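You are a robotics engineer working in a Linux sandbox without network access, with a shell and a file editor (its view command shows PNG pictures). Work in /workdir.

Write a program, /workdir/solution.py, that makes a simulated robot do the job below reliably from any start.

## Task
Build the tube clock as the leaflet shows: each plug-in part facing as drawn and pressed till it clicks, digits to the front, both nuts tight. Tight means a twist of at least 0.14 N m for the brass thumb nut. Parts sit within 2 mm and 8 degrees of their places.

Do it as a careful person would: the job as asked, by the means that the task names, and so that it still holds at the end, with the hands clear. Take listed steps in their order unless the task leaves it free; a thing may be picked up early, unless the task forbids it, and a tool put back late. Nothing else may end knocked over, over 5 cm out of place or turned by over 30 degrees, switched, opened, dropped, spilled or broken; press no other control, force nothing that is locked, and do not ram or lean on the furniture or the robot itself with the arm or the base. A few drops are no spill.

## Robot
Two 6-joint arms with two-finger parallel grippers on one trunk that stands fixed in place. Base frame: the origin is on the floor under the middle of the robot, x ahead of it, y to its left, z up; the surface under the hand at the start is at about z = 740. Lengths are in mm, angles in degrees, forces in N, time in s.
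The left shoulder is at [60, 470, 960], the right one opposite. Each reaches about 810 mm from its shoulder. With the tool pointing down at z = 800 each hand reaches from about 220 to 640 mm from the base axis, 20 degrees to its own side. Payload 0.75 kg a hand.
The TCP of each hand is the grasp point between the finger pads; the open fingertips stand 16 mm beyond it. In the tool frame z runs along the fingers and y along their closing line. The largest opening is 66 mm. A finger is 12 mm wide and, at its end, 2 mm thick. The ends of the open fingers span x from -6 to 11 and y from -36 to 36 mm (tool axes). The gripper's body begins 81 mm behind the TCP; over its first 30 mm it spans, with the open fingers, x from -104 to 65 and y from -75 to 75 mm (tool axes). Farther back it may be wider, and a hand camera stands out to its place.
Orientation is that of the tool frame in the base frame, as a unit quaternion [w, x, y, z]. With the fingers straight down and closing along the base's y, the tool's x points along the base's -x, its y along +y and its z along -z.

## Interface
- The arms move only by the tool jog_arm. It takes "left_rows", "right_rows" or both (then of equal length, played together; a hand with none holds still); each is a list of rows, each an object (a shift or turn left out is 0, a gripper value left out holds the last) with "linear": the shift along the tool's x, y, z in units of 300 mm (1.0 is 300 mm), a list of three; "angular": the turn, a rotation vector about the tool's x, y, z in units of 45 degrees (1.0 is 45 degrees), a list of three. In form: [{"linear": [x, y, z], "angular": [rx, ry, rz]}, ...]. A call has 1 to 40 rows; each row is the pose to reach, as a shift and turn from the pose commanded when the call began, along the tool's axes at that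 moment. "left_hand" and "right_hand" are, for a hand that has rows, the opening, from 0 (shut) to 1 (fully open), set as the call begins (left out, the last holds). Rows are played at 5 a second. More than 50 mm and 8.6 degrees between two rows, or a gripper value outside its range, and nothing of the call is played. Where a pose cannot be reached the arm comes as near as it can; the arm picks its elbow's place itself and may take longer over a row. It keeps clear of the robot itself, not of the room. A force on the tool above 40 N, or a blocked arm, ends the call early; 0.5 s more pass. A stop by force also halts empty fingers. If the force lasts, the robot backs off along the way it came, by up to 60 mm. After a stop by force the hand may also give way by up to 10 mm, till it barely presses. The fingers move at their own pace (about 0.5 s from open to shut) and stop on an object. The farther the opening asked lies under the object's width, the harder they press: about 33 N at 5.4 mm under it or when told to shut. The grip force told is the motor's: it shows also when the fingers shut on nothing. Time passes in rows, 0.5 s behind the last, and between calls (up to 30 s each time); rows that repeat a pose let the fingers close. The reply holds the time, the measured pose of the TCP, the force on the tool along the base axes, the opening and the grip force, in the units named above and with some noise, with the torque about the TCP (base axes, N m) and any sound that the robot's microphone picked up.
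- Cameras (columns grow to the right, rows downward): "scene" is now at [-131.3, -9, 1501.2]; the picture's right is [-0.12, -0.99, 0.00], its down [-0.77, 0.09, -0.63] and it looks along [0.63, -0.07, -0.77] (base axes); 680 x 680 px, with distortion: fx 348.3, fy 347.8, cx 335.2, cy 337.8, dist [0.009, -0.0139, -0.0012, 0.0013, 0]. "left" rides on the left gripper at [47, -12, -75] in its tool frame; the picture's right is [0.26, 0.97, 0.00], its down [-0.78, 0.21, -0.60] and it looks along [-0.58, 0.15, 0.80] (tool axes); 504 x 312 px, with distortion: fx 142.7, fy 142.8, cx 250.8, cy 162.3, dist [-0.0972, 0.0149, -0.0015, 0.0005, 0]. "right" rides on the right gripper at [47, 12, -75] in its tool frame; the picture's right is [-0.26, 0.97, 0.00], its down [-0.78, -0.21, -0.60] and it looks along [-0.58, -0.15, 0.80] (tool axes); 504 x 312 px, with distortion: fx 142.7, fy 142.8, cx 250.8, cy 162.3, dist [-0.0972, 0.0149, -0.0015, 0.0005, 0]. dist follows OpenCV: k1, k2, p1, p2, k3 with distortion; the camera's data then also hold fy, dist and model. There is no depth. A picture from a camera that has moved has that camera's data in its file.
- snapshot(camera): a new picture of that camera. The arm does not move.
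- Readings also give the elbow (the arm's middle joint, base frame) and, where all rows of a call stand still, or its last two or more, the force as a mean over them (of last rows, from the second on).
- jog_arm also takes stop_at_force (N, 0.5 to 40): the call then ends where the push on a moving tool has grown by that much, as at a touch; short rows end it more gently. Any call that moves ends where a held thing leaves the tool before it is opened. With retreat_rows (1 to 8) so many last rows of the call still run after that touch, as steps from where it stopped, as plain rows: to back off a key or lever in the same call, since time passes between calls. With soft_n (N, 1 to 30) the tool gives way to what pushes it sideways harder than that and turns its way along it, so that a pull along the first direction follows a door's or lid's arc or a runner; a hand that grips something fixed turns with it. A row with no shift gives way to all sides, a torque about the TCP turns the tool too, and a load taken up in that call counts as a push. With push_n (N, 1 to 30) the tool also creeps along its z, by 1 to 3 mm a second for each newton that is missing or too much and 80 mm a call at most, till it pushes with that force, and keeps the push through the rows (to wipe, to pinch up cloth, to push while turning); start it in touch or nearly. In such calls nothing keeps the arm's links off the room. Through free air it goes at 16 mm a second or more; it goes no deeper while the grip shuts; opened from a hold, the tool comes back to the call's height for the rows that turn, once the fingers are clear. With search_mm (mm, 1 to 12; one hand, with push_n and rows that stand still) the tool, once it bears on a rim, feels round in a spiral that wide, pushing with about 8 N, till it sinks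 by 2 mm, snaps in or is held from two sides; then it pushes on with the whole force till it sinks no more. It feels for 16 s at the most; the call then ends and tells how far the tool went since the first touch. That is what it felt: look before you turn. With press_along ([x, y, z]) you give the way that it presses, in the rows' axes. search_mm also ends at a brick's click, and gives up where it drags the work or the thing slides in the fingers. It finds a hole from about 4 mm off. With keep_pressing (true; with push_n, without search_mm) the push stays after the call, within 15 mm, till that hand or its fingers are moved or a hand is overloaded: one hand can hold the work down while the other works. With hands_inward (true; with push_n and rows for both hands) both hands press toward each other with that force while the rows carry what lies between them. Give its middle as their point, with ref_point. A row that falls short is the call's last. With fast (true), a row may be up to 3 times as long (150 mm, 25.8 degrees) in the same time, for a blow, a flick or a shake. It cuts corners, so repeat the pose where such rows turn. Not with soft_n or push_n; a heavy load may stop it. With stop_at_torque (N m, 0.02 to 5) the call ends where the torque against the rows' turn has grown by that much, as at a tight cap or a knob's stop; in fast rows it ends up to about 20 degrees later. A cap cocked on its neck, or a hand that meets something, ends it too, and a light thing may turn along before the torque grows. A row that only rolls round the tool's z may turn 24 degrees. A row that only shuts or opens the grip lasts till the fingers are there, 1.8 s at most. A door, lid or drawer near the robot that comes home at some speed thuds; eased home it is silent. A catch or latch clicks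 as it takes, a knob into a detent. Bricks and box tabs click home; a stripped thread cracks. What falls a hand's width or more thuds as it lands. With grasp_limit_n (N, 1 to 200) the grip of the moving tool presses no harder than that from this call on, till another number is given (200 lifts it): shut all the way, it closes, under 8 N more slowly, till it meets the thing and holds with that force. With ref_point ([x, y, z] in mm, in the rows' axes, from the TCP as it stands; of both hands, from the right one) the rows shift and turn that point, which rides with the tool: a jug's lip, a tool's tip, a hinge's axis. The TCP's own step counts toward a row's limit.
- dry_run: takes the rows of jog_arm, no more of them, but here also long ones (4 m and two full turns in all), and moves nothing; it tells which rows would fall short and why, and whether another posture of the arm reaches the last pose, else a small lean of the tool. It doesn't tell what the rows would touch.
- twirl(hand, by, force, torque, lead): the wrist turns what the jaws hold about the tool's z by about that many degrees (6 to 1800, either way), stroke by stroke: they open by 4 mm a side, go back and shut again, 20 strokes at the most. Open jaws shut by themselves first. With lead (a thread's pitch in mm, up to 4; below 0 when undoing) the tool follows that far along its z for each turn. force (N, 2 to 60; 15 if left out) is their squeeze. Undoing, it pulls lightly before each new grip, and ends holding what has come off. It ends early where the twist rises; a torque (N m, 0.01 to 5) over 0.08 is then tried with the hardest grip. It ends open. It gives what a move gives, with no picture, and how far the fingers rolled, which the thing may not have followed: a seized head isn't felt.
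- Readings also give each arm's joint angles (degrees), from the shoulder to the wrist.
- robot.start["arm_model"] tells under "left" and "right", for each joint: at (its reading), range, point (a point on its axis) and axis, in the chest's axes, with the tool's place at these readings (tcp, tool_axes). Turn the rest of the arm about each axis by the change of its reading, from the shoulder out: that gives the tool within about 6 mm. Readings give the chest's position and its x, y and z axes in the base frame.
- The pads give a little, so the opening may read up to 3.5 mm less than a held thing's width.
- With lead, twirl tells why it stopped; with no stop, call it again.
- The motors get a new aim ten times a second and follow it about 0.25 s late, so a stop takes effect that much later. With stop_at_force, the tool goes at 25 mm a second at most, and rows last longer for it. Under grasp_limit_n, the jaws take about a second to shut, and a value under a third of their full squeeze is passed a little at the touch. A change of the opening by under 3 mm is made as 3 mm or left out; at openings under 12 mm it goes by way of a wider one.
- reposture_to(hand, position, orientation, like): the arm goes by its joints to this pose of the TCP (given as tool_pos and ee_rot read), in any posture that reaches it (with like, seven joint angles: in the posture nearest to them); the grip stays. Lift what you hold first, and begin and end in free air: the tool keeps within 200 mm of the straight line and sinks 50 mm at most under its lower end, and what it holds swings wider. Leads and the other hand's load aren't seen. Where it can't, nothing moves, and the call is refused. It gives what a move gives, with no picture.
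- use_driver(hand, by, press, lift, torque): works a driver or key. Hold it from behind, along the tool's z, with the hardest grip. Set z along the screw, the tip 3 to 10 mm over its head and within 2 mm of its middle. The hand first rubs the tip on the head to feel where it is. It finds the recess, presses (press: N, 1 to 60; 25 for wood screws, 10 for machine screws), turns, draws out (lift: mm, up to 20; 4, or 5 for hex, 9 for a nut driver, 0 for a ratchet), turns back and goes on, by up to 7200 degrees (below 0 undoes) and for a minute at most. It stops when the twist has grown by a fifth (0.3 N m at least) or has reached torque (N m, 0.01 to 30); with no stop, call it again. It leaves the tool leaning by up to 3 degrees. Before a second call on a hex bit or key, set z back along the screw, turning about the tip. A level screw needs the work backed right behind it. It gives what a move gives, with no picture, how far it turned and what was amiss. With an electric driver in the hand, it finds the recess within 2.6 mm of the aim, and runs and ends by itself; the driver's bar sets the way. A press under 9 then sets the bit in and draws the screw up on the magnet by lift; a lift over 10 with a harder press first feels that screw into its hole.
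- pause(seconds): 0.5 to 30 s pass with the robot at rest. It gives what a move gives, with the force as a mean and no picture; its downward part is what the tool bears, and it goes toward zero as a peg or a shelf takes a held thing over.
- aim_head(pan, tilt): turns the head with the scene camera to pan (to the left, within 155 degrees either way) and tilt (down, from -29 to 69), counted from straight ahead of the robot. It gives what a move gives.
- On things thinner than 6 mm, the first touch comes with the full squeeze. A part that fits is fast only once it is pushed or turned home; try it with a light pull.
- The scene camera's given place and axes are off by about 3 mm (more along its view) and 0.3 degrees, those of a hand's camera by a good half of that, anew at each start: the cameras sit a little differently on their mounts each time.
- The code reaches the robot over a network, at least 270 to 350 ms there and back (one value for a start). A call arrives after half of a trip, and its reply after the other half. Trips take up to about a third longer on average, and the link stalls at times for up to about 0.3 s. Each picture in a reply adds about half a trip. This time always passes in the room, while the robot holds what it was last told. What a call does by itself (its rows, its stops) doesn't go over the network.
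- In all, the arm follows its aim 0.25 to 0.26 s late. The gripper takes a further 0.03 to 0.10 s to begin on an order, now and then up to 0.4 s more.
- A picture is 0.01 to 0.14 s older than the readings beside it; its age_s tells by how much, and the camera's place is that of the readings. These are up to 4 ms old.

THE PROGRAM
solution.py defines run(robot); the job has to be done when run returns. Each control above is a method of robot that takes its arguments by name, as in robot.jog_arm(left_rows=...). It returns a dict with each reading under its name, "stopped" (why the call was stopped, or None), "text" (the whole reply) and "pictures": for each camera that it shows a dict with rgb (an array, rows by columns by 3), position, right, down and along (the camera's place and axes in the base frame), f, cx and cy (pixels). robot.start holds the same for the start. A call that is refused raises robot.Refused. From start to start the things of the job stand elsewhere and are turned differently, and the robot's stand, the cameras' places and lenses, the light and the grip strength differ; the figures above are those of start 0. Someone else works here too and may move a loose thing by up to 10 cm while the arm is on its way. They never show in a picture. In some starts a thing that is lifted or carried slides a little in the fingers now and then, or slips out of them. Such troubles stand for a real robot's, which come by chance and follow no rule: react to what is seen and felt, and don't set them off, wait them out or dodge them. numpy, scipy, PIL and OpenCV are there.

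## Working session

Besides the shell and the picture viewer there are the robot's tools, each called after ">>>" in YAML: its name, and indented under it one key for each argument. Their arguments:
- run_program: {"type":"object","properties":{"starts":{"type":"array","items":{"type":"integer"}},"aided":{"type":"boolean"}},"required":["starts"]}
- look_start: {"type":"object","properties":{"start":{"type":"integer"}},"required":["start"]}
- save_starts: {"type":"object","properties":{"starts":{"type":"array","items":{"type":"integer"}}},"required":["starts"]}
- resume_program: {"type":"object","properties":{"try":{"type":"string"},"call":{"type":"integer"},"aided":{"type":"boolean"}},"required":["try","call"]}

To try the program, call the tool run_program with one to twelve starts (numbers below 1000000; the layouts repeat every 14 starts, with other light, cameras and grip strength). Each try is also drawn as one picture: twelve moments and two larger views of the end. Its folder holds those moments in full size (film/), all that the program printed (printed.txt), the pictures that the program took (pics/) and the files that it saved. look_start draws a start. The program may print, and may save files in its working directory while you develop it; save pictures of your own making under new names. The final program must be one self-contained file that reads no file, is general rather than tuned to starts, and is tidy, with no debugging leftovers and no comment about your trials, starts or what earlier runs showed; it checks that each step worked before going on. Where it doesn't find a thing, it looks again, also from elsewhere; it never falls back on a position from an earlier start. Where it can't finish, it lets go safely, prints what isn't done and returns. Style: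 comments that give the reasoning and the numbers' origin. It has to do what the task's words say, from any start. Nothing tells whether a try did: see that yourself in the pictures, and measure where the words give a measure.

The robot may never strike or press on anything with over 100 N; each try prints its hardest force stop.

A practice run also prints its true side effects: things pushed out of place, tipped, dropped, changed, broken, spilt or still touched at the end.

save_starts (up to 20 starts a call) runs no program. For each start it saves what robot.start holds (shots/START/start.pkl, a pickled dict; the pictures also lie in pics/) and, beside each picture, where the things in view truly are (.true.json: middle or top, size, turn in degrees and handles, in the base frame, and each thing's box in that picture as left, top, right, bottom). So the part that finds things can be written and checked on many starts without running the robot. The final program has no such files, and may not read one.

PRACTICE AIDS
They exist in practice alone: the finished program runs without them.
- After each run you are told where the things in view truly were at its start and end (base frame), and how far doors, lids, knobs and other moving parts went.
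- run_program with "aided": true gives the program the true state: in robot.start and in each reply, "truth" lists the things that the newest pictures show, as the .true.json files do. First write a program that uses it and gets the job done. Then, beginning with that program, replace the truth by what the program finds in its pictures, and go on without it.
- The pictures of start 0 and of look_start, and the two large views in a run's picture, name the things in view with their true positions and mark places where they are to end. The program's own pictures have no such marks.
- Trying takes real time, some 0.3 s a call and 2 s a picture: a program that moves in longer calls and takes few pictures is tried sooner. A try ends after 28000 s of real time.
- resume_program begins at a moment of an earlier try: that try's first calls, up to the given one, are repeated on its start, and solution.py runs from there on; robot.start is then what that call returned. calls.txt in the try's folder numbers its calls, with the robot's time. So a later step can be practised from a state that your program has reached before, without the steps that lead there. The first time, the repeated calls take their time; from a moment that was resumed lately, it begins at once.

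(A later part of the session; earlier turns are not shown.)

```bash
cd /workdir; cat src/80_looking.py
```

```text
# ----------------------------------------------------------------------------
# Looking about: with the head, and closely with the hands.
# ----------------------------------------------------------------------------

# Views for calibration as (distance, spin, lean, toward); between them they work every joint.
VIEWS = [(230, 0, 0, 0), (190, 60, 0, 0), (180, 100, 25, 100), (170, 0, 30, 0), (180, -100, 25, -100),
         (170, -40, 25, 70), (170, 40, 25, -70)]
# Six patches that cover the bench; from 300 mm a hand's camera shows one whole, and sharper than the head's does.
PATCHES, PATCH_SPAN = [np.array([x, y, TABLE]) for x in (380, 650) for y in (-425, -135, 155)], np.array([145, 155])


class Looking:
    """The robot's ways of finding and measuring things.  Each one that fails raises Trouble."""

    def __init__(self, robot):
        self.link = Link(robot)
        self.arms = [Arm(self.link, side) for side in ("left", "right")]
        self.bench = Bench(self.link)
        self.anchors, self.head = [], tuple(robot.start["head pan, tilt"])

    def other(self, arm):
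        return self.arms[arm is self.arms[0]]

    def nearest(self, frame):
        return min(self.arms, key=lambda arm: apart(frame, pose(arm.shoulder)))

    def ready(self):
        """The arms that are calibrated; four views from different sides fix the offsets."""
        return [arm for arm in self.arms if len(arm.views) >= 4]

    def go(self, arm, target):
        """Moves a hand and its load through free air, with the other hand out of the way."""
        if self.other(arm).held is None:
            self.park(self.other(arm))
        self.fly(arm, target)

    def fly(self, arm, target):
        thing = arm.held
        load = None if thing is None else carry(arm.hold, thing.cloud())
        reply = travel(arm, target, self.bench.boxes(thing), load)
        self.check_hold(arm)
        if reply["stopped"]:
            raise Trouble(f"the {arm.side} arm was stopped: {reply['stopped']}")

    def check_hold(self, arm):
        """No part is under 5 mm wide, and the pads give by 3.5 mm at most."""
        if arm.held is not None and (arm.opening < 1.2 or arm.emptied):
            thing, arm.held = arm.held, None
            self.bench.lose(thing, arm.tool @ arm.hold)
            raise Trouble(f"the {thing.kind.part} is no longer in the hand")

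    def park(self, arm):
        """Puts a hand beside the bench, out of the other's way and out of the head camera's view."""
        if not arm.parked:
            self.fly(arm, pose((300, np.sign(arm.shoulder[1]) * 430, 960), pointing(0)))
            arm.parked = True

    def head_pictures(self):
        """Pictures of the bench with the hands out of the way; for a second and third the head turns aside."""
        for arm in self.arms:
            self.park(arm)
        yield self.bench.picture()
        for aside in (-15, 15):
            self.link.call("aim_head", pan=self.head[0] + aside, tilt=self.head[1] - 5)
            shot = self.bench.picture()
            self.link.call("aim_head", pan=self.head[0], tilt=self.head[1])
            yield shot

    def hand_pictures(self):
        """Pictures of the bench patch by patch, each with its patch; they also show what is hidden from the head."""
        for patch in PATCHES:
            arm = self.nearest(pose(patch))
            tool = view_pose(arm, patch, 300)
            if tool is not None:
                arm.grip(WIDEST)
                self.go(arm, tool)
                yield arm.look(), patch

    def survey(self):
        """Takes stock with the head; if that cannot find the base, the hands look for it."""
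        bench = self.bench
        for shot in self.head_pictures():
            if bench.find_base(shot):
                return bench.survey(shot)
        if not any(bench.find_base(shot) for shot, _ in self.hand_pictures()):
            raise Trouble("the base is not in sight")
        bench.survey(next(self.head_pictures()))

    def hunt(self, name):
        """Looks for a kind of part that the last survey lacks, first with the head and then with the hands."""
        bench = self.bench

        def shows(shot, middle, span):
            if bench.rack is None:
                bench.find_rack(shot)
            if name == "plate":
                bench.find_plate(bench.bare(shot))
            else:
                bench.find_small(shot, middle, span)
            return bool(bench.of_kind(name))

        if not (any(shows(shot, SMALL_BENCH, SMALL_SPAN) for shot in self.head_pictures())
                or any(shows(shot, patch, PATCH_SPAN) for shot, patch in self.hand_pictures())):
            # The part may be among the specks that were passed over, or else at a place that was given up.
            if bench.fixtures is None:
                bench.failures.clear()
            bench.fixtures = None
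            raise Trouble(f"no {name} is in sight")

    def look_at(self, arm, point, room, distance, *slant):
        """A picture of a point from that far, or as much farther as leaves the hand that room; None beyond reach."""
        for farther in range(0, 121, 20):
            tool = view_pose(arm, point, distance + farther, *slant)
            cloud = None if tool is None else carry(tool, hand_points(WIDEST))
            if tool is not None and room_around(cloud, self.bench.boxes()) > room and room_ahead(cloud) > 0:
                self.go(arm, tool)
                return arm.look()
        return None

    def learn_arm(self, arm, views):
        """Looks at the base from several sides, to learn how far the arm's readings are off."""
        bench = self.bench
        arm.grip(WIDEST)
        for view in views:
            # Before calibration the hand may be 20 mm from where it is read.
            shot = self.look_at(arm, carry(bench.base, 15 * Z), 35, *view)
            if shot is None:
                continue
            start = slide(shot, BASE, bench.base, 30, 1.5)[1]
            match = fit(shot, BASE, start, (10, 10, 10, 5, 5, 5), (3, 1.5, 0.7, 0), rounds=5)
            if match.score < 0.75:
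                continue
            if not arm.views:
                find_blur(shot, BASE, match.frame)
            arm.views.append((arm.joints.copy(), inv(shot.camera) @ match.frame, match.sure, len(self.anchors) - 1))
            arm.mount = find_mount(arm.lens, arm.brightest, arm.told_mount)
            places = calibrate(self.arms, self.anchors)
            bench.base = level(*places[-1, :2], TABLE, places[-1, 2])

    def learn_arms(self, *lessons):
        """Calibrates on the base where the head camera has just seen it, and then that camera on the arms."""
        bench, seen = self.bench, self.bench.base
        self.anchors.append((*seen[:2, 3], yaw_of(seen)))
        for arm, views in lessons:
            self.learn_arm(arm, views)
        bench.mend(bench.base[:3, 3] - seen[:3, 3])
        if any(arm not in self.ready() for arm, _ in lessons):
            raise Trouble("too few good views of the base")

    def past_hands(self, arm, shot):
        """A hand's picture without its load and without the other hand, where that holds on near by."""
        other = self.other(arm)
        if arm.held is not None:
            shot = shot.without(shot.cover(arm.held.kind.solids, arm.tool @ arm.hold))
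        if other.held is not None:
            shot = shot.without(grow(finger_mask(shot.lens, inv(other.tool) @ shot.camera, other.opening), 2))
        return shot

    def see_base(self, arm, shot):
        """Measures the base in a hand's picture."""
        bench, model, shot = self.bench, self.bench.clock(), self.past_hands(arm, shot)
        glass = [GLASS.moved(*thing.frame[:3, 3]) for thing in bench.mounted if thing.kind.name == "tube"]
        if glass:
            shot = shot.without(shot.cover(glass, bench.base, 1))
        known, doubt = upright(bench.base, TABLE), (4, 4, 1.5, 0.5, 0.5, 3)
        match = fit(shot, model, bench.base, doubt, (3, 1.2, 0), known)
        if match.score < 0.75:
            # Seen along the row, the wall of a hole in the plate can pass for its rim, 4.5 mm farther on.
            other = max((fit(shot, model, match.frame @ pose(X * by), doubt, (1.2, 0), known) for by in (4.5, -4.5)),
                        key=score_of)
            match = other if other.score > match.score + 0.05 else match
        if match.score < 0.62:
            # It may have been pushed farther than a fit reaches.
            found = [slide(shot, model, known @ level(0, 0, 0, yaw), 40, 1.5) for yaw in (0, 7, -7)]
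            start = max(found, key=first_of)[1]
            match = max(match, fit(shot, model, start, (10, 10, 1.5, 0.5, 0.5, 8), (3, 1.5, 0.7, 0)), key=score_of)
        # Glare on the plate spoils the score, so a fit that stays where the base was needs less.
        if match.score < (0.35 if apart(match.frame, known) < 3 else 0.5) or match.shown < 0.03:
            bench.stale = True
            raise Trouble("the base is not where it was")
        bench.move_base(match.frame)

    def see_rack(self, arm, shot):
        """Measures the rack in a hand's picture; its tubes go with it."""
        bench, model, shot = self.bench, self.bench.stock(), self.past_hands(arm, shot)
        match = fit(shot, model, slide(shot, model, bench.rack, 10, 1.5)[1], (6, 6, 2, 0.4, 0.4, 3), (2, 1, 0))
        # A tube that has fallen back on it spoils the score, so a fit that stays where the rack was needs less.
        if match.score < (0.35 if apart(match.frame, bench.rack) < 4 else 0.5):
            bench.stale = True
            raise Trouble("the rack is not where it was")
        bench.move_rack(upright(match.frame, match.frame[2, 3]))

    def see_loose(self, arm, thing, span):
        """Measures a thing that lies within span of where it was last seen."""
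        kind, shot, frame = thing.kind, arm.look(), thing.frame
        if kind.name == "base" or thing.perched:
            self.see_base(arm, shot)
        if kind.name == "base":
            thing.frame = upright(self.bench.base, TABLE)
            return
        # A tube's turn is better known from face_tube than from above.
        spin = 0.01 if kind.round or kind.name == "tube" else 8
        if thing.perched and kind.name == "sleeve":
            # It hardly shows against the dark board.  Its stud tells where it is, and the grip whether it is there.
            good = True
        elif thing.perched:
            match = fit(shot, kind.visible, frame, (3, 3, 1.5, 4, 4, spin), (2, 1, 0))
            good, frame = match.score > 0.55 and match.shown > 0.3, match.frame
        elif kind.name == "tube":
            match = fit(self.only_tube(shot, thing), TUBE, frame, (4, 4, *ON_TABLE, spin), (2, 1, 0))
            good, frame = match.score > 0.6 and match.shown > 0.3, upright(match.frame, frame[2, 3])
        elif kind is LYING_TUBE:
            places = self.bench.floor(frame[:3, 3], 32 + span)
            ways = [turn(Z * yaw) @ -frame[:3, 1] for yaw in range(-42, 43, 6)]
            score, middle, way = find_tube([self.without_others(shot, thing)], places, ways)
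            # Seen along its length from here, a lying tube is 10 mm in doubt; only a plain move counts.
            good, found = score > 0.42, level(*middle - 9.5 * Z, heading_of(way) + 90)
            frame = found if apart(found, frame) > 14 else frame
        elif kind.large:
            # The plate lies on its rest or on the table; its size in the picture tells which.
            starts = [frame] + [slide(shot, sketch, upright(frame, TABLE + rest), span, 1.5)[1]
                                for sketch, rest in ((kind.sketch, kind.rest), (kind.solids, 0))]
            match = max((fit(shot, kind.solids, start, (4, 4, 2, 0.3, 0.3, spin), (2, 1, 0)) for start in starts),
                        key=score_of)
            good, frame = match.score > 0.65 and match.shown > 0.3, upright(match.frame, match.frame[2, 3])
        else:
            turns = [0] if kind.fallen or kind.round else kind.turns if span > 10 else range(0, 360, 90)
            score, frame = recognise(shot, kind, frame, span, turns)
            good = score > kind.merit - 0.1
        if not good:
            self.bench.put_by(thing)
            raise Trouble(f"the {kind.name} is not where it was")
        thing.frame, thing.seen, thing.doubted = frame, True, False

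    def examine(self, thing):
        """Finds out from three sides how a part lies that may have fallen."""
        arm, kinds = self.nearest(thing.frame), LIES[thing.kind.part]
        arm.grip(WIDEST)
        shots = [self.look_at(arm, thing.frame[:3, 3], 15, 140, *slant)
                 for slant in ((0, 10, 0), (60, 20, 70), (-60, 20, -70))]
        shots, offers = [shot for shot in shots if shot is not None], []
        for kind in kinds:
            for first in shots[:2]:
                frame = recognise(first, kind, thing.frame, 15 + kind.size[-2], kind.turns, False)[1]
                scores, frames = zip(*(recognise(shot, kind, frame, 6, [0]) for shot in shots))
                # The views agree within 2.5 mm on what lies on the table, but not on a hole in something higher.
                spread = max(apart(frame, other) for other in frames) if kind.fallen else 0
                offers.append((np.median(scores) - 0.1 * max(spread - 2.5, 0), kind, frame))
        offers = [(score, kind, frame) for score, kind, frame in offers if score > kind.merit]
        if not offers:
            self.bench.put_by(thing)
            raise Trouble(f"no {thing.kind.part} lies there")
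        _, thing.kind, thing.frame = max(offers, key=first_of)
        thing.seen, thing.doubted = True, False
        if thing.kind.fallen and thing.kind.round:
            # It can be rolled any way, and an arm rolls best about its own length.
            thing.frame = level(*thing.frame[:3, 3], arm.outward(thing.frame[:3, 3]))

    def examine_tube(self, tube):
        """Finds a tube that may have fallen, from three sides and then from three more round the find.

        It rolls up to 120 mm.  A standing tube hides its foot from above, so only a lying one is looked at steeply.
        """
        bench, middle, way = self.bench, tube.frame[:3, 3], Z
        arm = self.nearest(tube.frame)
        arm.grip(WIDEST)
        for span, distance, sides in ((130, 190, (0, 65, -65)), (45, 140, (-40, 20, 80))):
            shots = [self.look_at(arm, middle, 15, distance, side, 28 * way[2], side) for side in sides]
            shots = [self.without_others(shot, tube) for shot in shots if shot is not None]
            ways = [Z] + [heading_vector(heading) for heading in range(0, 360, 6)]
            score, middle, way = find_tube(shots, bench.floor(middle, span), ways) if shots else (0, middle, Z)
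            # Clutter gets up to 0.4 in this search, and tubes 0.5 to 0.9.
            if score < 0.48:
                bench.put_by(tube)
                raise Trouble("no tube lies there")
        tube.seen, tube.doubted = True, False
        if way[2] < 0.5:
            tube.kind, tube.frame = LYING_TUBE, level(*middle - 9.5 * Z, heading_of(way) + 90)
            return
        tube.kind, tube.frame = KINDS["tube"], pose(middle - 33.5 * Z)
        for hole in [] if bench.rack is None else [bench.rack @ level(x, y, RACK_FLOOR) for x, y in HOLES]:
            if apart(hole, tube.frame) < 6:
                tube.frame, tube.racked = hole, True

    def without_others(self, shot, tube):
        """A picture without the clock and all tubes but this one."""
        bench = self.bench
        shot = shot.without(shot.cover(bench.clock(), bench.base, 1))
        frames = [thing.frame for thing in bench.of_kind("tube") if thing is not tube]
        for frame in frames + [bench.base @ thing.frame for thing in bench.mounted if thing.kind.name == "tube"]:
            shot = shot.without(shot.cover([TUBE[0], GLASS], frame, 1))
        return shot

    def only_tube(self, shot, tube):
        """Hides the other tubes from a picture, as far as they do not stand behind this one."""
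        own = shot.cover([Solid((0, 0, 7), 11, 55, "glass")], tube.frame, 0)
        for thing in self.bench.of_kind("tube"):
            if thing is not tube:
                cover = shot.cover([GLASS], thing.frame, 1)
                nearer = apart(thing.frame, shot.camera) < apart(tube.frame, shot.camera)
                shot = shot.without(cover if nearer else cover & ~own)
        return shot

    def face_tube(self, tube):
        """Measures which way a tube faces, from its stripe and its digit, till three views agree."""
        arm, yaws = self.nearest(tube.frame), []
        arm.grip(WIDEST)
        # The first view is from the robot's side; the others are from the tube's front, which tells most.
        for aside in (0, 18, -18, 0, 30, -30):
            shot = self.tube_view(arm, tube.frame, yaw_of(tube.frame) + 90 + aside if yaws else aside, 30)
            if shot is None:
                continue
            if tube.racked:
                self.see_rack(arm, shot)
            else:
                sketch = LOOSE_TUBE[:1] + TUBE_SKETCH
                tube.frame = fit(shot, sketch, tube.frame, (4, 4, *ON_TABLE, 0.01), (3, 1.5, 0)).frame
            shot = self.only_tube(shot, tube)
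            # A fit finds the turn from 8 degrees off; till two views are in, every turn is tried.
            turns = range(-45, 46, 15) if len(yaws) > 1 else range(0, 360, 15)
            rough = max((fit(shot, TUBE, tube.frame @ level(0, 0, 0, yaw), (1, 1, *ON_TABLE, 8), (0.5,), rounds=2,
                             judged=0.5) for yaw in turns), key=score_of)
            match = max((fit(shot, TUBE, rough.frame @ level(0, 0, 0, yaw), (1, 1, *ON_TABLE, 15), (1, 0, 0))
                         for yaw in (0, -8, 8)), key=score_of)
            if match.score < 0.5:
                continue
            tube.frame = upright(match.frame, tube.frame[2, 3])
            yaws.append(yaw_of(match.frame))
            offsets = wrap(np.array(yaws) - yaws[-1])
            # Half of the 8 degrees that the task allows.
            near = offsets[np.abs(offsets) < 4]
            if len(near) >= 3 or (len(near) == 2 and len(yaws) >= 4):
                tube.frame = tube.frame @ level(0, 0, 0, near.mean())
                return
        self.bench.put_by(tube)
        raise Trouble("no clear view of a tube")

    def see_facing(self, tube):
        """Measures how far a mounted tube is turned from the front, by the stripe that shows under the plate."""
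        bench, angles = self.bench, []
        arm = self.nearest(bench.base @ tube.frame)
        arm.grip(WIDEST)
        for aside in (0, 10, -10, 0, 20, -20):
            shot = self.tube_view(arm, bench.base @ tube.frame, yaw_of(bench.base) + 90 + aside, 35)
            if shot is None:
                continue
            self.see_base(arm, shot)
            angle = stripe_angle(shot, bench.base @ tube.frame)
            angles += [] if angle is None else [angle]
            # One view is good to 3 degrees, which settles it for a tube that looks right.
            if len(angles) == 3 or (len(angles) == 1 and abs(angles[0]) < 3):
                return float(np.median(angles))
        raise Trouble("no clear view of a tube's stripe")

    def tube_view(self, arm, frame, heading, lean):
        """A picture of a tube along about that heading, from as near as the other tubes allow; None beyond reach."""
        for turned in (0, -15, 15, -30, 30, -50, 50):
            axes = pointing(heading + turned, lean)
            for distance in range(130, 200, 8):
                # This line of sight passes just above the fingertips.
                sight = np.array([-0.3, -np.sign(arm.mount[1, 3]) * 0.08, 0.95]) * distance
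                tool = pose(carry(frame, 25 * Z) - axes @ (sight + arm.mount[:3, 3]), axes)
                if arm.leeway(tool) > 2 and room_around(carry(tool, hand_points(WIDEST)), self.bench.boxes()) > 10:
                    self.go(arm, tool)
                    return arm.look()
        return None

    def see_gripped(self, arm):
        """Measures a thing that the pads have closed on, while it still stands and its height is known."""
        shot, kind = arm.look(), arm.held.kind
        doubt = (1.5, 1.5, 0.2, 0.3, 0.3, 0.01 if kind.round or kind.name == "tube" else 2)
        match = fit(shot, kind.visible, arm.tool @ arm.hold, doubt, (2, 1, 0))
        if match.score > 0.6:
            arm.hold = inv(arm.tool) @ match.frame
        arm.glimpse, arm.pushed = shot.image, False

    def see_held(self, arm, shot):
        """Measures how the held thing sits in the fingers.

        The pads fix it across them.  By its weight it slides down or swings; a push may move it anywhere along them.
        """
        kind, pivot = arm.held.kind, pose(arm.grasp.pivot)
        solids = [solid.moved(*-arm.grasp.pivot) for solid in kind.visible]
        shot = Shot(shot.image, shot.lens, arm.mount, shot.hidden)
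        # The busy board behind a small part can mislead a fit, so there is none while the part shows as before.
        inside = ~grow(shot.hidden | ~shot.cover(kind.visible, arm.hold, 0), 1 if kind.name == "tube" else 2)
        if not kind.large and same_place(arm.glimpse, shot.image, inside):
            return
        doubt = (1.5, 1.5, 2, 2, 5, 1.5) if kind.large else (1.5 if arm.pushed else 0.4, 0.3, 2, 0.5, 3, 0.5)
        match = fit(shot, solids, arm.hold @ pivot, doubt, (2, 1, 0))
        if match.score < 0.55:
            starts = [nudged(arm.hold @ pivot, (0, 0, sunk, 0, swing, 0))
                      for sunk in (0, 4) for swing in (-16, -8, 0, 8, 16)]
            slid = max((fit(shot, solids, start, (1.5, 0.3, 2, 0.5, 5, 0.5), (2, 1, 0)) for start in starts),
                       key=score_of)
            match = slid if slid.score > match.score + 0.12 else match
        if match.score > 0.55:
            arm.hold, arm.glimpse = match.frame @ inv(pivot), shot.image

    def see_swing(self, arm):
        """Measures how far a push has swung a tube between the pads, which takes the plain table behind its foot."""
        shot, pivot = arm.look(), pose(arm.grasp.pivot)
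        shot = Shot(shot.image, shot.lens, arm.mount, shot.hidden)
        solids = [solid.moved(*-arm.grasp.pivot) for solid in LOOSE_TUBE]
        starts = [nudged(arm.hold @ pivot, (0, 0, 0, 0, swing, 0)) for swing in range(-24, 25, 4)]
        match = max((fit(shot, solids, start, (0.7, 0.3, 1.2, 0.5, 2, 0.5), (0.7, 0), judged=0.7) for start in starts),
                    key=score_of)
        arm.hold = match.frame @ inv(pivot)

    def see_both(self, arm):
        """Measures the held thing and the base in one picture, so that the arm's errors cancel."""
        self.check_hold(arm)
        shot = arm.look()
        # A hole hides a tube's foot, and the rest of it would pass for a tube that has swung.
        if not (arm.pushed and arm.held.kind.name == "tube"):
            self.see_held(arm, shot)
        self.see_base(arm, shot)

    def see_mounted(self, arm, thing):
        """Measures a part's pose on the base."""
        shot, kind = arm.look(), thing.kind
        self.see_base(arm, shot)
        shot = Shot(shot.image, shot.lens, inv(self.bench.base) @ shot.camera, shot.hidden)
        return fit(shot, kind.solids, thing.frame, (2, 2, 2, 1, 1, 0.01 if kind.round else 4), (1.5, 0.7, 0)).frame
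```

```bash
cd /workdir; cat src/82_handling.py
```

```text
# ----------------------------------------------------------------------------
# Handling: taking, letting down into openings, and letting go.
# ----------------------------------------------------------------------------

# Where a part is aimed in one try after another, in units of its play: twice at the middle, then round it.
PECKS = 1.4 * np.array([(0, 0), (0, 0), (1, 0), (-1, 0), (0, 1), (0, -1), (0, 0), (2, 0), (-2, 0), (1, 1), (-1, -1),
                        (1, -1), (-1, 1), (0, 2), (0, -2), (0, 0)])


class Mouth:
    """An opening or a stud of the base, as the pose there of a part whose foot just meets it; aside shifts the aim."""

    def __init__(self, bench, seat, height, play):
        self.bench, self.play = bench, play
        self.place, self.aside = pose((*seat[:2, 3], height), seat), (0, 0)

    @property
    def frame(self):
        return self.bench.base @ shifted(self.place, (*self.aside, 0))

    def tool(self, arm, above):
        """The tool's pose with the held part that far above."""
        return shifted(self.frame, above * Z) @ inv(arm.hold)

    def feet(self, arm, tool):
        """How far the held part's feet are from their places, with the tool at that pose."""
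        return carry(inv(self.frame) @ tool @ arm.hold, arm.held.kind.feet) - arm.held.kind.feet

    def depth(self, arm):
        """How far the held part is in; the plate counts by the hole that is held up most."""
        return -self.feet(arm, arm.tool)[:, 2].max()


class Handling(Looking):
    """The robot's ways of moving things."""

    def take(self, thing, goals, rough=False):
        """Takes a thing with a grip that serves for one of the goals.  Gives the arm and that goal, or None."""
        for _ in range(4):
            misses = thing.fumbles + self.bench.misses(thing)
            choice = plan(self.ready(), thing, goals, self.bench.boxes(thing), rough, misses)
            if choice is None:
                return None
            arm, grip, goal = choice
            if self.approach(arm, thing, grip):
                try:
                    self.close_on(arm, thing, grip)
                except Trouble:
                    self.bench.fumble(thing)
                    raise
                # Slowly at first, as a tube stands 11 mm deep in the rack.
                arm.move(raised(arm, arm.tool, 15), pace=5, free=False)
                arm.move(raised(arm, arm.tool, 15), pace=8)
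                self.check_hold(arm)
                return arm, goal
        raise Trouble(f"no steady view of the {thing.kind.name}")

    def approach(self, arm, thing, grip):
        """Brings the open fingers over a thing, looking twice.  Tells whether the grip still serves."""
        planned = thing.frame
        # The last look is taken with the fingertips just above the thing.
        close = pose(Z * (6 + thing.kind.size[-1] - carry(grip.tool, TIP)[2]) / grip.tool[2, 2])
        arm.grip(grip.opening)
        self.go(arm, thing.frame @ grip.tool @ pose(-50 * Z))
        for span in (30, 8):
            self.see_loose(arm, thing, span)
            tool = thing.frame @ grip.tool
            if ((np.abs(gap(thing.frame, planned)[[2, 5]]) > (6, 12)).any() or arm.leeway(tool) < 0
                    or room_cost(tool, grip.opening, self.bench.boxes(thing), 0) == np.inf):
                return False
            arm.settle(tool @ close, 1.2, 1 if span > 8 else 2)
        return True

    def feel_table(self, arm, thing, grip):
        """Lets the open fingertips down on the table beside a part.

        Far from the base the arm's height is some 3 mm off, and the pictures' error lies along their line of sight.
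        """
        tool, sight = thing.frame @ grip.tool, thing.frame[:3, 3] - (arm.tool @ arm.mount)[:3, 3]
        below = shifted(tool, Z * (thing.frame[2, 3] - 6 - carry(tool, PAD)[:, 2].min()))
        arm.move(tool, below, pace=4, free=False)
        felt = carry(arm.tool, PAD)[:, 2].min() - thing.frame[2, 3]
        if felt > 6:
            raise Trouble(f"a finger has come down on something beside the {thing.kind.name}")
        thing.frame = shifted(thing.frame, sight * np.clip(felt, -5, 4) / sight[2])

    def descend(self, arm, tool):
        """Lets the open fingers down round a thing.  The joints are so soft that one that lands on it does no harm."""
        arm.move(tool, pace=4, free=False)
        if arm.tool[2, 3] > tool[2, 3] + 5:
            raise Trouble("a finger has come down on something")

    def close_on(self, arm, thing, grip):
        """Grips a thing, and checks by the opening that it is held."""
        name = thing.kind.name
        if thing.on_table and name not in ("base", "tube"):
            self.feel_table(arm, thing, grip)
        tool = thing.frame @ grip.tool
        self.descend(arm, tool)
        # Closing shakes the joints loose and the hand may sink, which matters where the pads have only 4 mm to hold.
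        for attempt in range(4):
            if attempt:
                arm.grip(grip.opening)
            arm.settle(tool, 0.9, 3, height=1.5)
            before = arm.tool
            arm.grip(0)
            off = max(abs(frame[2, 3] - tool[2, 3]) for frame in (before, arm.tool))
            if off < (2.5 if name in DEEP_GRIPS else 1.2):
                break
        # The pads give by 3.5 mm at most.
        if not grip.narrowest - 4.5 < arm.opening < grip.width + 2:
            # Fingers that shut on air or on a bare stud tell that it is not there at all.
            thing.doubted = arm.opening < 5
            self.let_go(arm, max(grip.opening - arm.opening, 3))
            raise Trouble(f"the {name} is not square between the fingers")
        arm.held, arm.grasp, arm.emptied, arm.hold = thing, grip, False, inv(arm.tool) @ thing.frame
        # The pads have drawn the thing to their middle.
        arm.hold[1, 3] = inv(grip.tool)[1, 3]
        if thing in self.bench.loose:
            self.bench.loose.remove(thing)
        self.see_gripped(arm)

    def let_go(self, arm, gape=8):
        """Opens by gape and draws back along the fingers, slowly while they are beside the part."""
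        arm.ease()
        arm.grip(min(arm.opening + gape, WIDEST))
        arm.held = None
        arm.move(arm.tool @ pose(-14 * Z), pace=4, free=False)
        arm.move(arm.tool @ pose(-36 * Z), pace=12)

    def hover(self, arm, mouth):
        """Brings the held part just over a mouth."""
        self.go(arm, mouth.tool(arm, 25))
        for above in (8, 3.5):
            self.see_both(arm)
            arm.move(mouth.tool(arm, above), pace=6)

    def lift_off(self, arm, mouth):
        """Takes the held part 3.5 mm above a mouth, if it is near enough to touch."""
        if mouth.depth(arm) > -1.2:
            arm.ease()
            arm.move(shifted(arm.tool, Z * (mouth.depth(arm) + 3.5)), pace=3, free=False)

    def pecks(self, arm, mouth):
        """Shifts a mouth's aim from try to try, with a new picture before every other one."""
        # Each miss swings a tube a degree or so between the pads, so it is taken afresh after half of the tries.
        for count, aside in enumerate(PECKS[:7] if arm.held.kind.name == "tube" else PECKS):
            if count and count % 2 == 0:
                self.lift_off(arm, mouth)
                self.see_both(arm)
            mouth.aside = aside * mouth.play
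            yield count
        raise Trouble(f"the {arm.held.kind.name} does not go into its place")

    def land(self, arm, mouth, depth):
        """Lets the held part down by that depth below a mouth.  Gives how far it got.

        The joints stick and slip by a millimetre, so the hand tries poses in the air till one of them is right.
        """
        self.lift_off(arm, mouth)
        for tries in range(14):
            above = -mouth.depth(arm)
            miss = np.linalg.norm(mouth.feet(arm, arm.tool_at(arm.dipped(arm.joints, above)))[:, :2], axis=1).max()
            if miss < mouth.play * (1 + 0.08 * tries) and 1.2 < above < 6:
                break
            goal = arm.joints_for(mouth.tool(arm, 0))
            arm.follow([arm.dipped(goal, -above if 2 < above < 5 else -3.5)], free=above > 1.2)
        self.check_hold(arm)
        arm.dip(depth - mouth.depth(arm))
        arm.pushed = True
        return mouth.depth(arm)

    def lower(self, arm, mouth, depth):
        """Takes the held part on down by steps, as long as it follows.  A step that is blocked pushes with 7 N."""
        while mouth.depth(arm) < depth - 1.5:
            goal = min(mouth.depth(arm) + 7, depth + 1)
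            arm.move(mouth.tool(arm, -goal), pace=3, free=False)
            self.check_hold(arm)
            if goal > depth or mouth.depth(arm) < goal - 4:
                break

    def insert(self, arm, mouth, depth):
        """Takes the held part into a hole or over a stud, and on to that depth."""
        self.hover(arm, mouth)
        for _ in self.pecks(arm, mouth):
            if self.land(arm, mouth, 4) > 1.5:
                self.lower(arm, mouth, min(depth, 6.5))
                # A part that stands on the edge may have slid up in the fingers instead.
                self.see_both(arm)
                if mouth.depth(arm) > min(0.5 * depth, 3.2):
                    return self.lower(arm, mouth, depth)

    def set_down(self, arm, goal):
        """Lowers the held thing on to a level place, 3 mm farther than it should go."""
        bench, thing = self.bench, arm.held
        self.go(arm, shifted(goal @ inv(arm.hold), 18 * Z))
        if thing.kind.name == "tube":
            self.see_swing(arm)
        arm.settle(shifted(goal @ inv(arm.hold), 14 * Z), 1.0, 2)
        self.check_hold(arm)
        arm.move(shifted(goal @ inv(arm.hold), -3 * Z), pace=3, free=False)
        if goal is not thing.frame:
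            thing.racked = thing.perched = False
        middle = arm.tool @ arm.hold @ pose(Z * thing.kind.size[-1] / 2)
        thing.frame = upright(middle, TABLE if thing.kind.fallen else goal[2, 3])
        # A part that was rolled is taken to stand till it is looked at.
        if tilt_of(goal) > 30:
            thing.kind = KINDS[thing.kind.part]
        if thing.kind.name == "base":
            bench.base = thing.frame
        else:
            bench.loose.append(thing)
        self.let_go(arm, 14)

    def spare_places(self, thing, avoid, hand_over=False):
        """Goals for a part on the open table, with room round them.

        They are near the part and within easy reach of an arm; to hand it over, they are as near as can be to both.
        """
        bench = self.bench
        # The base is given 20 mm more all round, and a place 38 mm: half of an open hand and the part's own doubt.
        boxes = bench.boxes(thing) + [(avoid, (130, 55, 20))] + [(pose(place), (12, 10)) for place in bench.clutter]
        places = []
        for place in (np.array([x, y, TABLE]) for x in range(290, 521, 25) for y in range(-375, 276, 25)):
            reaches = [norm((place - arm.shoulder)[:2]) for arm in self.ready()]
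            if room_around(place[None] + 5 * Z, boxes) > 38 and (hand_over or min(reaches) < 540):
                places.append((0.05 * max(reaches) if hand_over else 0.01 * norm(place - thing.frame[:3, 3]), place))
        goals = [(cost, level(*place, yaw))
                 for cost, place in sorted(places, key=first_of)[:12] for yaw in ALL_ROUND[::2]]
        if thing.kind.fallen:
            # It has to be rolled on from there.
            tool = rolling_grip(thing.kind, 45).tool
            goals = [(cost + min(30, room_cost(goal @ tool, 40, boxes)
                                 + min(reach_cost(arm, goal @ tool) for arm in self.ready())), goal)
                     for cost, goal in goals]
        return goals

    def shift(self, thing, avoid, hand_over=False):
        """Takes a part to a free place where it is easy to get at."""
        taken = self.take(thing, self.spare_places(thing, avoid, hand_over), rough=True)
        if taken is None:
            self.bench.fumble(thing)
            raise Trouble(f"the {thing.kind.name} is out of reach")
        self.set_down(*taken)

    def stand_up(self, thing):
        """Gets a part that may have fallen back on its foot, by quarter turns.

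        Low over the table the hand leans through 85 degrees at the most, and the part tips on by itself.
        """
        for _ in range(7):
            (self.examine_tube if thing.kind.part == "tube" else self.examine)(thing)
            if not thing.kind.fallen:
                return
            angles = [90] if thing.kind.part == "tube" else [85, 80, 75, 70]
            taken = self.take(thing, [(cost + 90 - angle, goal @ rolled(thing.kind, angle))
                                      for cost, goal in self.spare_places(thing, self.bench.base) for angle in angles])
            if taken is None:
                self.shift(thing, self.bench.base)
            else:
                self.set_down(*taken)
        raise Trouble(f"the {thing.kind.part} does not stand up")

    def put_back(self, arm):
        """Sets the held thing down on a free place, or else where it came from."""
        bench, thing = self.bench, arm.held
        if bench.stale and thing.kind.name != "base":
            shot = next(self.head_pictures())
            bench.find_base(shot)
            bench.find_rack(shot)
        goals, boxes = [] if thing.kind.large else self.spare_places(thing, bench.base), bench.boxes(thing)
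        goals = [(cost + reach_cost(arm, goal @ inv(arm.hold), 20), goal) for cost, goal in goals + [(20, thing.frame)]]
        goals = [(cost + room_cost(goal @ inv(arm.hold), arm.opening + 14, boxes, 0), goal)
                 for cost, goal in sorted(goals, key=first_of)[:30] if cost < np.inf]
        self.set_down(arm, min(goals + [(1e3, thing.frame)], key=first_of)[1])

    def clear_hands(self):
        """Gets both hands empty and up from the work."""
        for arm in self.arms:
            if arm.held in self.bench.mounted:
                self.let_go(arm, 14)
            elif not arm.parked:
                arm.ease()
                arm.move(raised(arm, arm.tool, 40), pace=6, free=False)
            self.check_hold(arm)
            if arm.held is not None:
                self.put_back(arm)
```

```bash
cd /workdir; cat src/85_steps.py src/90_run.py
```

```text
# ----------------------------------------------------------------------------
# The job.
# ----------------------------------------------------------------------------

# Where the base is built on: across the robot, digits toward it, near enough for both arms to reach all of it.
WORK_PLACE = level(300, -20, TABLE, -90)
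# How nearly a part is aimed: about the play between it and its socket, hole or stud.
PLAY = {"sleeve": 0.6, "plate": 0.45, "nut": 0.6, "tube": 0.8}
# The torques at which tightening strokes stop.  The reading is some 0.03 N m unsure, so it takes two stops well
# over the 0.14 N m asked for; a weak grip slips on the knurl at about 0.2.
TORQUES = (0.2, 0.2, 0.2, 0.2, 0.18, 0.18, 0.17, 0.17)


class Job(Handling):
    """The leaflet's steps."""

    def prepare(self):
        """Calibrates the arms and brings the base to where both can work on it."""
        first = self.nearest(self.bench.base)
        if first not in self.ready():
            self.learn_arms((first, VIEWS))
        if self.astray(0) or self.in_the_way(self.bench.base):
            self.place_base()
            self.survey()
        self.learn_arms(*((arm, VIEWS[3:6] if arm in self.ready() else VIEWS) for arm in (first, self.other(first))))

    def astray(self, more):
        """Whether the base is too far from the work place or too near the deck; more widens the limits."""
        off = gap(self.bench.base, WORK_PLACE)
        return norm(off[:2]) > 90 + more or abs(off[5]) > 12 + more or off[0] < -10 - more

    def in_the_way(self, place):
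        """The things that would leave a finger no room beside a base at that place."""
        return [thing for thing in self.bench.loose
                if room_around(carry(thing.frame, thing.cloud()), [(place, (110, 35, 50))]) < 18]

    def place_base(self):
        """Carries the base to a free place near the work place; small parts that lie there are moved off first."""
        bench, hemmed_in = self.bench, self.in_the_way(self.bench.base)

        def cost(place):
            off = gap(place, WORK_PLACE)
            # Moving a small part weighs as much as 60 mm of distance; the others cannot be moved.
            return 0.2 * abs(off[0]) + 0.15 * abs(off[1]) + 0.2 * abs(off[5]) + sum(
                100 if thing in hemmed_in or thing.racked or thing.kind.large else 12
                for thing in self.in_the_way(place))

        place = min((nudged(WORK_PLACE, (x, y, 0, 0, 0, yaw)) for x in range(0, 61, 15) for y in range(-40, 61, 20)
                     for yaw in (0, -10, 10)), key=cost)
        for thing in self.in_the_way(place):
            if thing not in hemmed_in:
                self.check_lie(thing)
                self.shift(thing, place)
        taken = self.take(Thing(KINDS["base"], upright(bench.base, TABLE)), [(0, place)])
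        if taken is None:
            raise Trouble("the base is out of reach")
        self.see_held(taken[0], taken[0].look())
        self.set_down(*taken)

    def check_lie(self, thing):
        """Once a part of some kind has been lost, any of that kind may lie on its side."""
        if thing.kind.part in self.bench.lost and not (thing.kind.large or thing.racked or thing.perched):
            self.stand_up(thing)

    def fetch(self, name):
        """Takes up a part of this kind.  Gives the arm and the part's pose on the base."""
        bench = self.bench
        if not bench.of_kind(name):
            self.hunt(name)
        # What has given trouble waits its turn.  The near row of tubes goes first, as it hides the far one.
        thing = min(bench.of_kind(name), key=lambda thing: (
            not thing.perched, bench.misses(thing) + thing.fumbles, thing.racked, thing.frame[0, 3]))
        self.check_lie(thing)
        for shifts in range(4):
            if name == "tube" and not thing.perched:
                self.face_tube(thing)
            base = upright(bench.base, TABLE)
            yaws = ALL_ROUND if thing.kind.round else [0]
            taken = self.take(thing, [(self.seat_cost(name, seat), base @ seat @ level(0, 0, 0, yaw))
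                                      for seat in bench.wanted(name) for yaw in yaws])
            if taken is not None:
                return taken[0], inv(base) @ taken[1]
            # If a handier place does not help, it may take the other arm to reach the seat.
            self.shift(thing, base, hand_over=shifts == 1)
        raise Trouble(f"no grip for the {name}")

    def seat_cost(self, name, seat):
        """A tube's seat beside another tube suits few grips, so it is filled as soon as one does."""
        beside = any(thing.kind.name == "tube" and apart(thing.frame, seat) < 30 for thing in self.bench.mounted)
        return 4.0 if name == "tube" and not beside else 0.0

    def push_home(self, arm, forces):
        """Presses harder and harder till the click; by the task's words a push fit takes 30 N at the most."""
        for force in forces:
            if not self.link.latched:
                arm.press(-Z * force, TIP)

    def set_module(self, arm, seat):
        """Sets a module into its socket, where it stands 2 mm lower than on the rim."""
        socket = Mouth(self.bench, seat, RIM, 0.4)
        rim = Mouth(self.bench, shifted(seat, (-3 * np.sign(seat[0, 3] - 10), 3, 0)), RIM, 1.0)
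        self.hover(arm, rim)
        # Pictures leave the module's height in doubt along their line of sight, so it is felt on the rim first.
        higher = np.clip(self.land(arm, rim, 4), -2.5, 3.5)
        self.raise_held(arm, higher)
        for _ in self.pecks(arm, socket):
            self.land(arm, socket, 3)
            # The socket rubs; more than 5 N would tip a module that stands on the rim.
            arm.press(-4 * Z, TIP)
            # Fingertips that end low on the module meet the rim before it is down.
            if self.link.latched or socket.depth(arm) > np.clip(carry(inv(arm.hold), PAD)[:, 2].min() - 0.8, 0.8, 1.5):
                return
            if socket.depth(arm) < -1.2 and higher > 1.5:
                # This is the rim, and at the first touch the module had slid off it into the socket.
                self.raise_held(arm, -2)
                higher -= 2

    @staticmethod
    def raise_held(arm, by):
        """Takes the held part to be that much higher, on the same line of sight."""
        frame = arm.tool @ arm.hold
        sight = frame[:3, 3] - (arm.tool @ arm.mount)[:3, 3]
        arm.hold = inv(arm.tool) @ shifted(frame, sight * by / sight[2])

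    def set_tube(self, arm, seat):
        """Takes a tube through its hole in the plate and into the ring under that."""
        self.insert(arm, Mouth(self.bench, seat, PLATE_TOP, PLAY["tube"]), PLATE_TOP - RIM)
        ring = Mouth(self.bench, seat, RING_TOP, 0.5)
        for count in self.pecks(arm, ring):
            if count:
                self.land(arm, ring, 4)
            # The ring rubs; a tube that follows 8 N by a third of the ring's height is in it.
            arm.press(-8 * Z, TIP)
            if self.link.latched or ring.depth(arm) > 2.3:
                return

    def plug_in(self, arm, seat):
        """Sets a module or a tube into its socket and presses it till it clicks."""
        bench, thing, self.link.latched = self.bench, arm.held, False
        tube = thing.kind.name == "tube"
        (self.set_tube if tube else self.set_module)(arm, seat)
        # The pads pass on some 21 N to the glass, and 10 N to the 4 mm by which they hold a module.
        self.push_home(arm, (16, 21) if tube else (10,))
        bench.perch(thing, seat)
        self.let_go(arm)
        if not self.link.latched:
            # The fingers cannot follow a module into its socket, so the last push comes from above.
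            self.press_on(carry(seat, Z * thing.kind.size[-1]), (8, 15, 21, 28))
        if not self.link.latched:
            raise Trouble(f"the {thing.kind.name} does not click home")
        bench.loose.remove(thing)
        bench.book(thing, seat, SEATED)

    def press_on(self, point, forces):
        """Presses on a point of the clock with the shut fingers upright; leaning ones would press with a corner."""
        bench = self.bench
        arm = self.nearest(bench.base @ pose(point))
        grip = max((Grip(point[:2], pointing(heading), point[2], point[2] + 3).tool for heading in (0, 180)),
                   key=lambda grip: grip[:3, 0] @ (inv(bench.base) @ arm.tool)[:3, 0])
        arm.grip(0)
        self.go(arm, shifted(bench.base @ grip, 25 * Z))
        self.see_base(arm, arm.look())
        arm.move(shifted(bench.base @ grip, 8 * Z), pace=10)
        arm.settle(shifted(bench.base @ grip, 6 * Z), 0.8, 3)
        arm.move(shifted(bench.base @ grip, -2 * Z), pace=3, free=False)
        self.push_home(arm, forces)
        arm.ease()
        arm.move(arm.tool @ pose(-40 * Z), pace=8, free=False)

    def slip_on(self, arm, seat):
        """Lets a sleeve, the plate or a nut down over the studs.

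        A nut stops where its thread begins.  A part that rubs on the way drops the rest when the fingers open.
        """
        thing, stud = arm.held, Mouth(self.bench, seat, STUD, PLAY[arm.held.kind.name])
        rest = NUT_LOOSE if thing.kind.name == "nut" else seat[2, 3]
        try:
            self.insert(arm, stud, STUD - rest)
        except Trouble:
            # A nut that is on its stud is let go there, as it may have caught the thread.
            if thing.kind.name == "nut" and arm.held is thing and stud.depth(arm) > 1.5:
                self.bench.book(thing, seat, rest)
            raise
        self.bench.book(thing, seat, rest)
        self.let_go(arm, 16)

    def bed_plate(self, arm, plate):
        """The plate may hang askew on a stud; a light push beside that stud lets it drop."""
        for _ in range(3):
            holes = carry(self.see_mounted(arm, plate), plate.kind.feet)
            high = holes[holes[:, 2].argmax()]
            if high[2] < PLATE_SEAT + 2.5:
                return
            self.link.latched = False
            self.press_on(np.array([0.85 * high[0], 12, PLATE_TOP]), (3,))
        raise Trouble("the plate does not lie flat on the sleeves")

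    def mount(self, name):
        """Fetches one part of this kind and puts it in its place."""
        arm, seat = self.fetch(name)
        thing = arm.held
        if name in PLUGS or name == "tube":
            self.plug_in(arm, seat)
        else:
            self.slip_on(arm, seat)
        if name == "plate":
            self.bed_plate(arm, thing)
        print(f"{name}: in place")

    def mounted(self, name):
        return [thing for thing in self.bench.mounted if thing.kind.name == name]

    def grip_mounted(self, thing, grip):
        """Grips a part of the clock; grip is the tool's pose from that part's foot.  Gives the arm."""
        bench, width = self.bench, 2 * thing.kind.size[0]
        arm, tool = self.nearest(bench.base @ thing.frame), bench.base @ thing.frame @ grip
        # Between two strokes the fingers are still round the part.
        if apart(arm.tool, tool) > 20 or arm.tool[2, 3] > tool[2, 3] + 10:
            arm.grip(width + 13)
            above = 12 + thing.kind.size[-1] - carry(grip, TIP)[2]
            self.go(arm, tool @ pose(-above * Z))
        else:
            arm.move(shifted(tool, 4 * Z))
        self.see_base(arm, arm.look())
        tool = bench.base @ thing.frame @ grip
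        self.descend(arm, tool)
        arm.settle(tool, 0.8, 2)
        arm.grip(0)
        if not -4.5 < arm.opening - width < 1.5:
            # Fingers that shut on the bare stud mean that the nut has come off it.
            if arm.opening < 10 and thing.kind.name == "nut" and not thing.snug:
                bench.mounted.remove(thing)
                bench.lost["nut"] = arm.tool[:3, 3]
            self.let_go(arm, width + 13 - arm.opening)
            raise Trouble(f"the {thing.kind.name} is not between the fingers")
        arm.held, arm.emptied, arm.hold = thing, False, inv(grip)
        return arm

    def grip_nut(self, nut, spin, aside=0.0):
        """Grips a nut from straight above at a spin of the wrist, so many mm off the wrist's axis."""
        at = self.bench.base @ nut.frame
        arm = self.nearest(at)
        return self.grip_mounted(nut, pose(19 * Z, pointing(arm.outward(at[:3, 3]) - spin - yaw_of(at)))
                                 @ pose((arm.bend[0, 3] - aside, arm.bend[1, 3], 0)))

    def loosen_grip(self, arm):
        """Opens far enough for the fingers to turn back round a nut."""
        arm.ease()
        arm.grip(34)
        arm.held = None

    def run_down(self, nut):
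        """Turns a nut down by strokes of the wrist till it meets the plate.

        A stroke of 300 degrees fills one call's 40 rows, and the nut has some 6 turns to go.  The stop at 0.06 N m is
        over the wrist's own friction and well under what would turn the base.
        """
        for _ in range(12):
            arm = self.grip_nut(nut, -150)
            stroke = [arm.joints + angle * WRIST for angle in np.arange(1, 40) * 7.7]
            nut.snug = "torque" in str(arm.follow(stroke, hold=0, free=False, stop_at_torque=0.06)["stopped"])
            self.loosen_grip(arm)
            # The thread's pitch is 0.75 mm.
            nut.frame[2, 3] = max(nut.frame[2, 3] - 0.75 * (arm.joints[5] - stroke[0][5]) / 360, NUT_SEAT)
            if nut.snug:
                return arm.move(arm.tool @ pose(-40 * Z), pace=8)
        raise Trouble("the nut does not come down")

    def tighten(self, nut):
        """Tightens a nut while the other hand holds the clock by the other one; the base alone turns at 0.16 N m."""
        far_nut = next(other for other in self.mounted("nut") if other is not nut)
        place, far = (self.bench.base @ thing.frame for thing in (nut, far_nut))
        heading = heading_of((place - far)[:3, 3])
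        # The helping hand leans away from the working one.
        helper = self.grip_mounted(far_nut, Grip((0, 0), pointing(heading - yaw_of(far), 35), 2.5, 13).tool)
        # The hand's short side, the camera's, faces the other hand as far as the wrist's range allows.
        spin = np.clip(wrap(self.nearest(place).outward(place[:3, 3]) - heading) - 40, -165, 85)
        reached = []
        for torque in TORQUES:
            arm = self.grip_nut(nut, spin, 1.5)
            stroke = [arm.order + angle * WRIST for angle in np.arange(1, 40) * 1.5]
            if "torque" in str(arm.play(stroke, stop_at_torque=torque)["stopped"]):
                reached.append(torque)
            self.loosen_grip(arm)
            if len(reached) == 2:
                break
        self.let_go(arm, 0)
        self.let_go(helper, 14)
        nut.snug = nut.done = len(reached) == 2
        if not nut.done:
            raise Trouble("the nut does not get tight")
        nut.frame[2, 3] = NUT_SEAT
        print(f"nut: tight at {min(reached)} N m")

    def align_tube(self, tube):
        """Checks that a tube faces the front, and else twists it there and presses it again.

        One that has turned a little in the fingers still clicks home.  Of the 8 degrees allowed, 3.5 are kept for the
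        measurement's error.  It is held from front and back, where its neighbours leave room.
        """
        for _ in range(4):
            error = self.see_facing(tube)
            if abs(error) < 4.5 and self.link.latched:
                tube.done = True
                return print(f"tube: {abs(error):.0f} degrees from the front")
            at = self.bench.base @ tube.frame
            arm = self.grip_mounted(tube, max((pose(61 * Z, pointing(heading + error / 2)) for heading in (0, 180)),
                                              key=lambda grip: self.nearest(at).leeway(at @ grip)))
            arm.play([arm.order + WRIST * error * min(step / 5, 1) for step in range(1, 8)])
            self.push_home(arm, (10, 16, 21))
            self.let_go(arm)
        raise Trouble("a tube does not come to face the front")

    def build(self):
        """Does what is left of the leaflet's steps, in their order."""
        self.survey()
        if len(self.ready()) < 2:
            self.prepare()
        elif self.astray(15) and not self.mounted("plate"):
            # Someone has moved the base; once the plate is on, there is no taking it by its rings.
            self.place_base()
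            self.survey()
        for name, _ in STEPS:
            while True:
                # A nut is run down at once, as it lies loose on its stud.
                for nut in self.mounted("nut"):
                    if not nut.snug:
                        self.run_down(nut)
                if not self.bench.wanted(name):
                    break
                self.mount(name)
            for thing in self.mounted(name):
                if name in ("nut", "tube") and not thing.done and thing.tries < 3:
                    thing.tries += 1
                    (self.tighten if name == "nut" else self.align_tube)(thing)
        for arm in self.arms:
            self.park(arm)

    def left_to_do(self):
        """What is not done yet, in words."""
        left = [f"{len(self.bench.wanted(name))} x {name}" for name, _ in STEPS if self.bench.wanted(name)]
        return left + [step for name, step in (("nut", "tightening a nut"), ("tube", "turning a tube to the front"))
                       for thing in self.mounted(name) if not thing.done]


# What another try may mend.  The last two come from a picture so poor that it breaks a fit's arithmetic.
SETBACKS = (Trouble, ValueError, cv2.error)


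def finish(job):
    """Builds on after each trouble, till the same step has failed twenty times."""
    failures, left = 0, None
    while failures < 20:
        try:
            if failures:
                job.clear_hands()
            job.build()
            break
        except (*SETBACKS, job.link.robot.Refused) as trouble:
            print(f"Trouble: {trouble}.")
            failures, left = failures + 1 if job.left_to_do() == left else 1, job.left_to_do()
    try:
        job.clear_hands()
        for arm in job.arms:
            job.park(arm)
    except (*SETBACKS, job.link.robot.Refused) as trouble:
        print(f"Trouble: {trouble}.")
    print("Not done: " + ", ".join(job.left_to_do()) + "." if job.left_to_do() else "The clock is built.")


def run(robot):
    finish(Job(robot))
```

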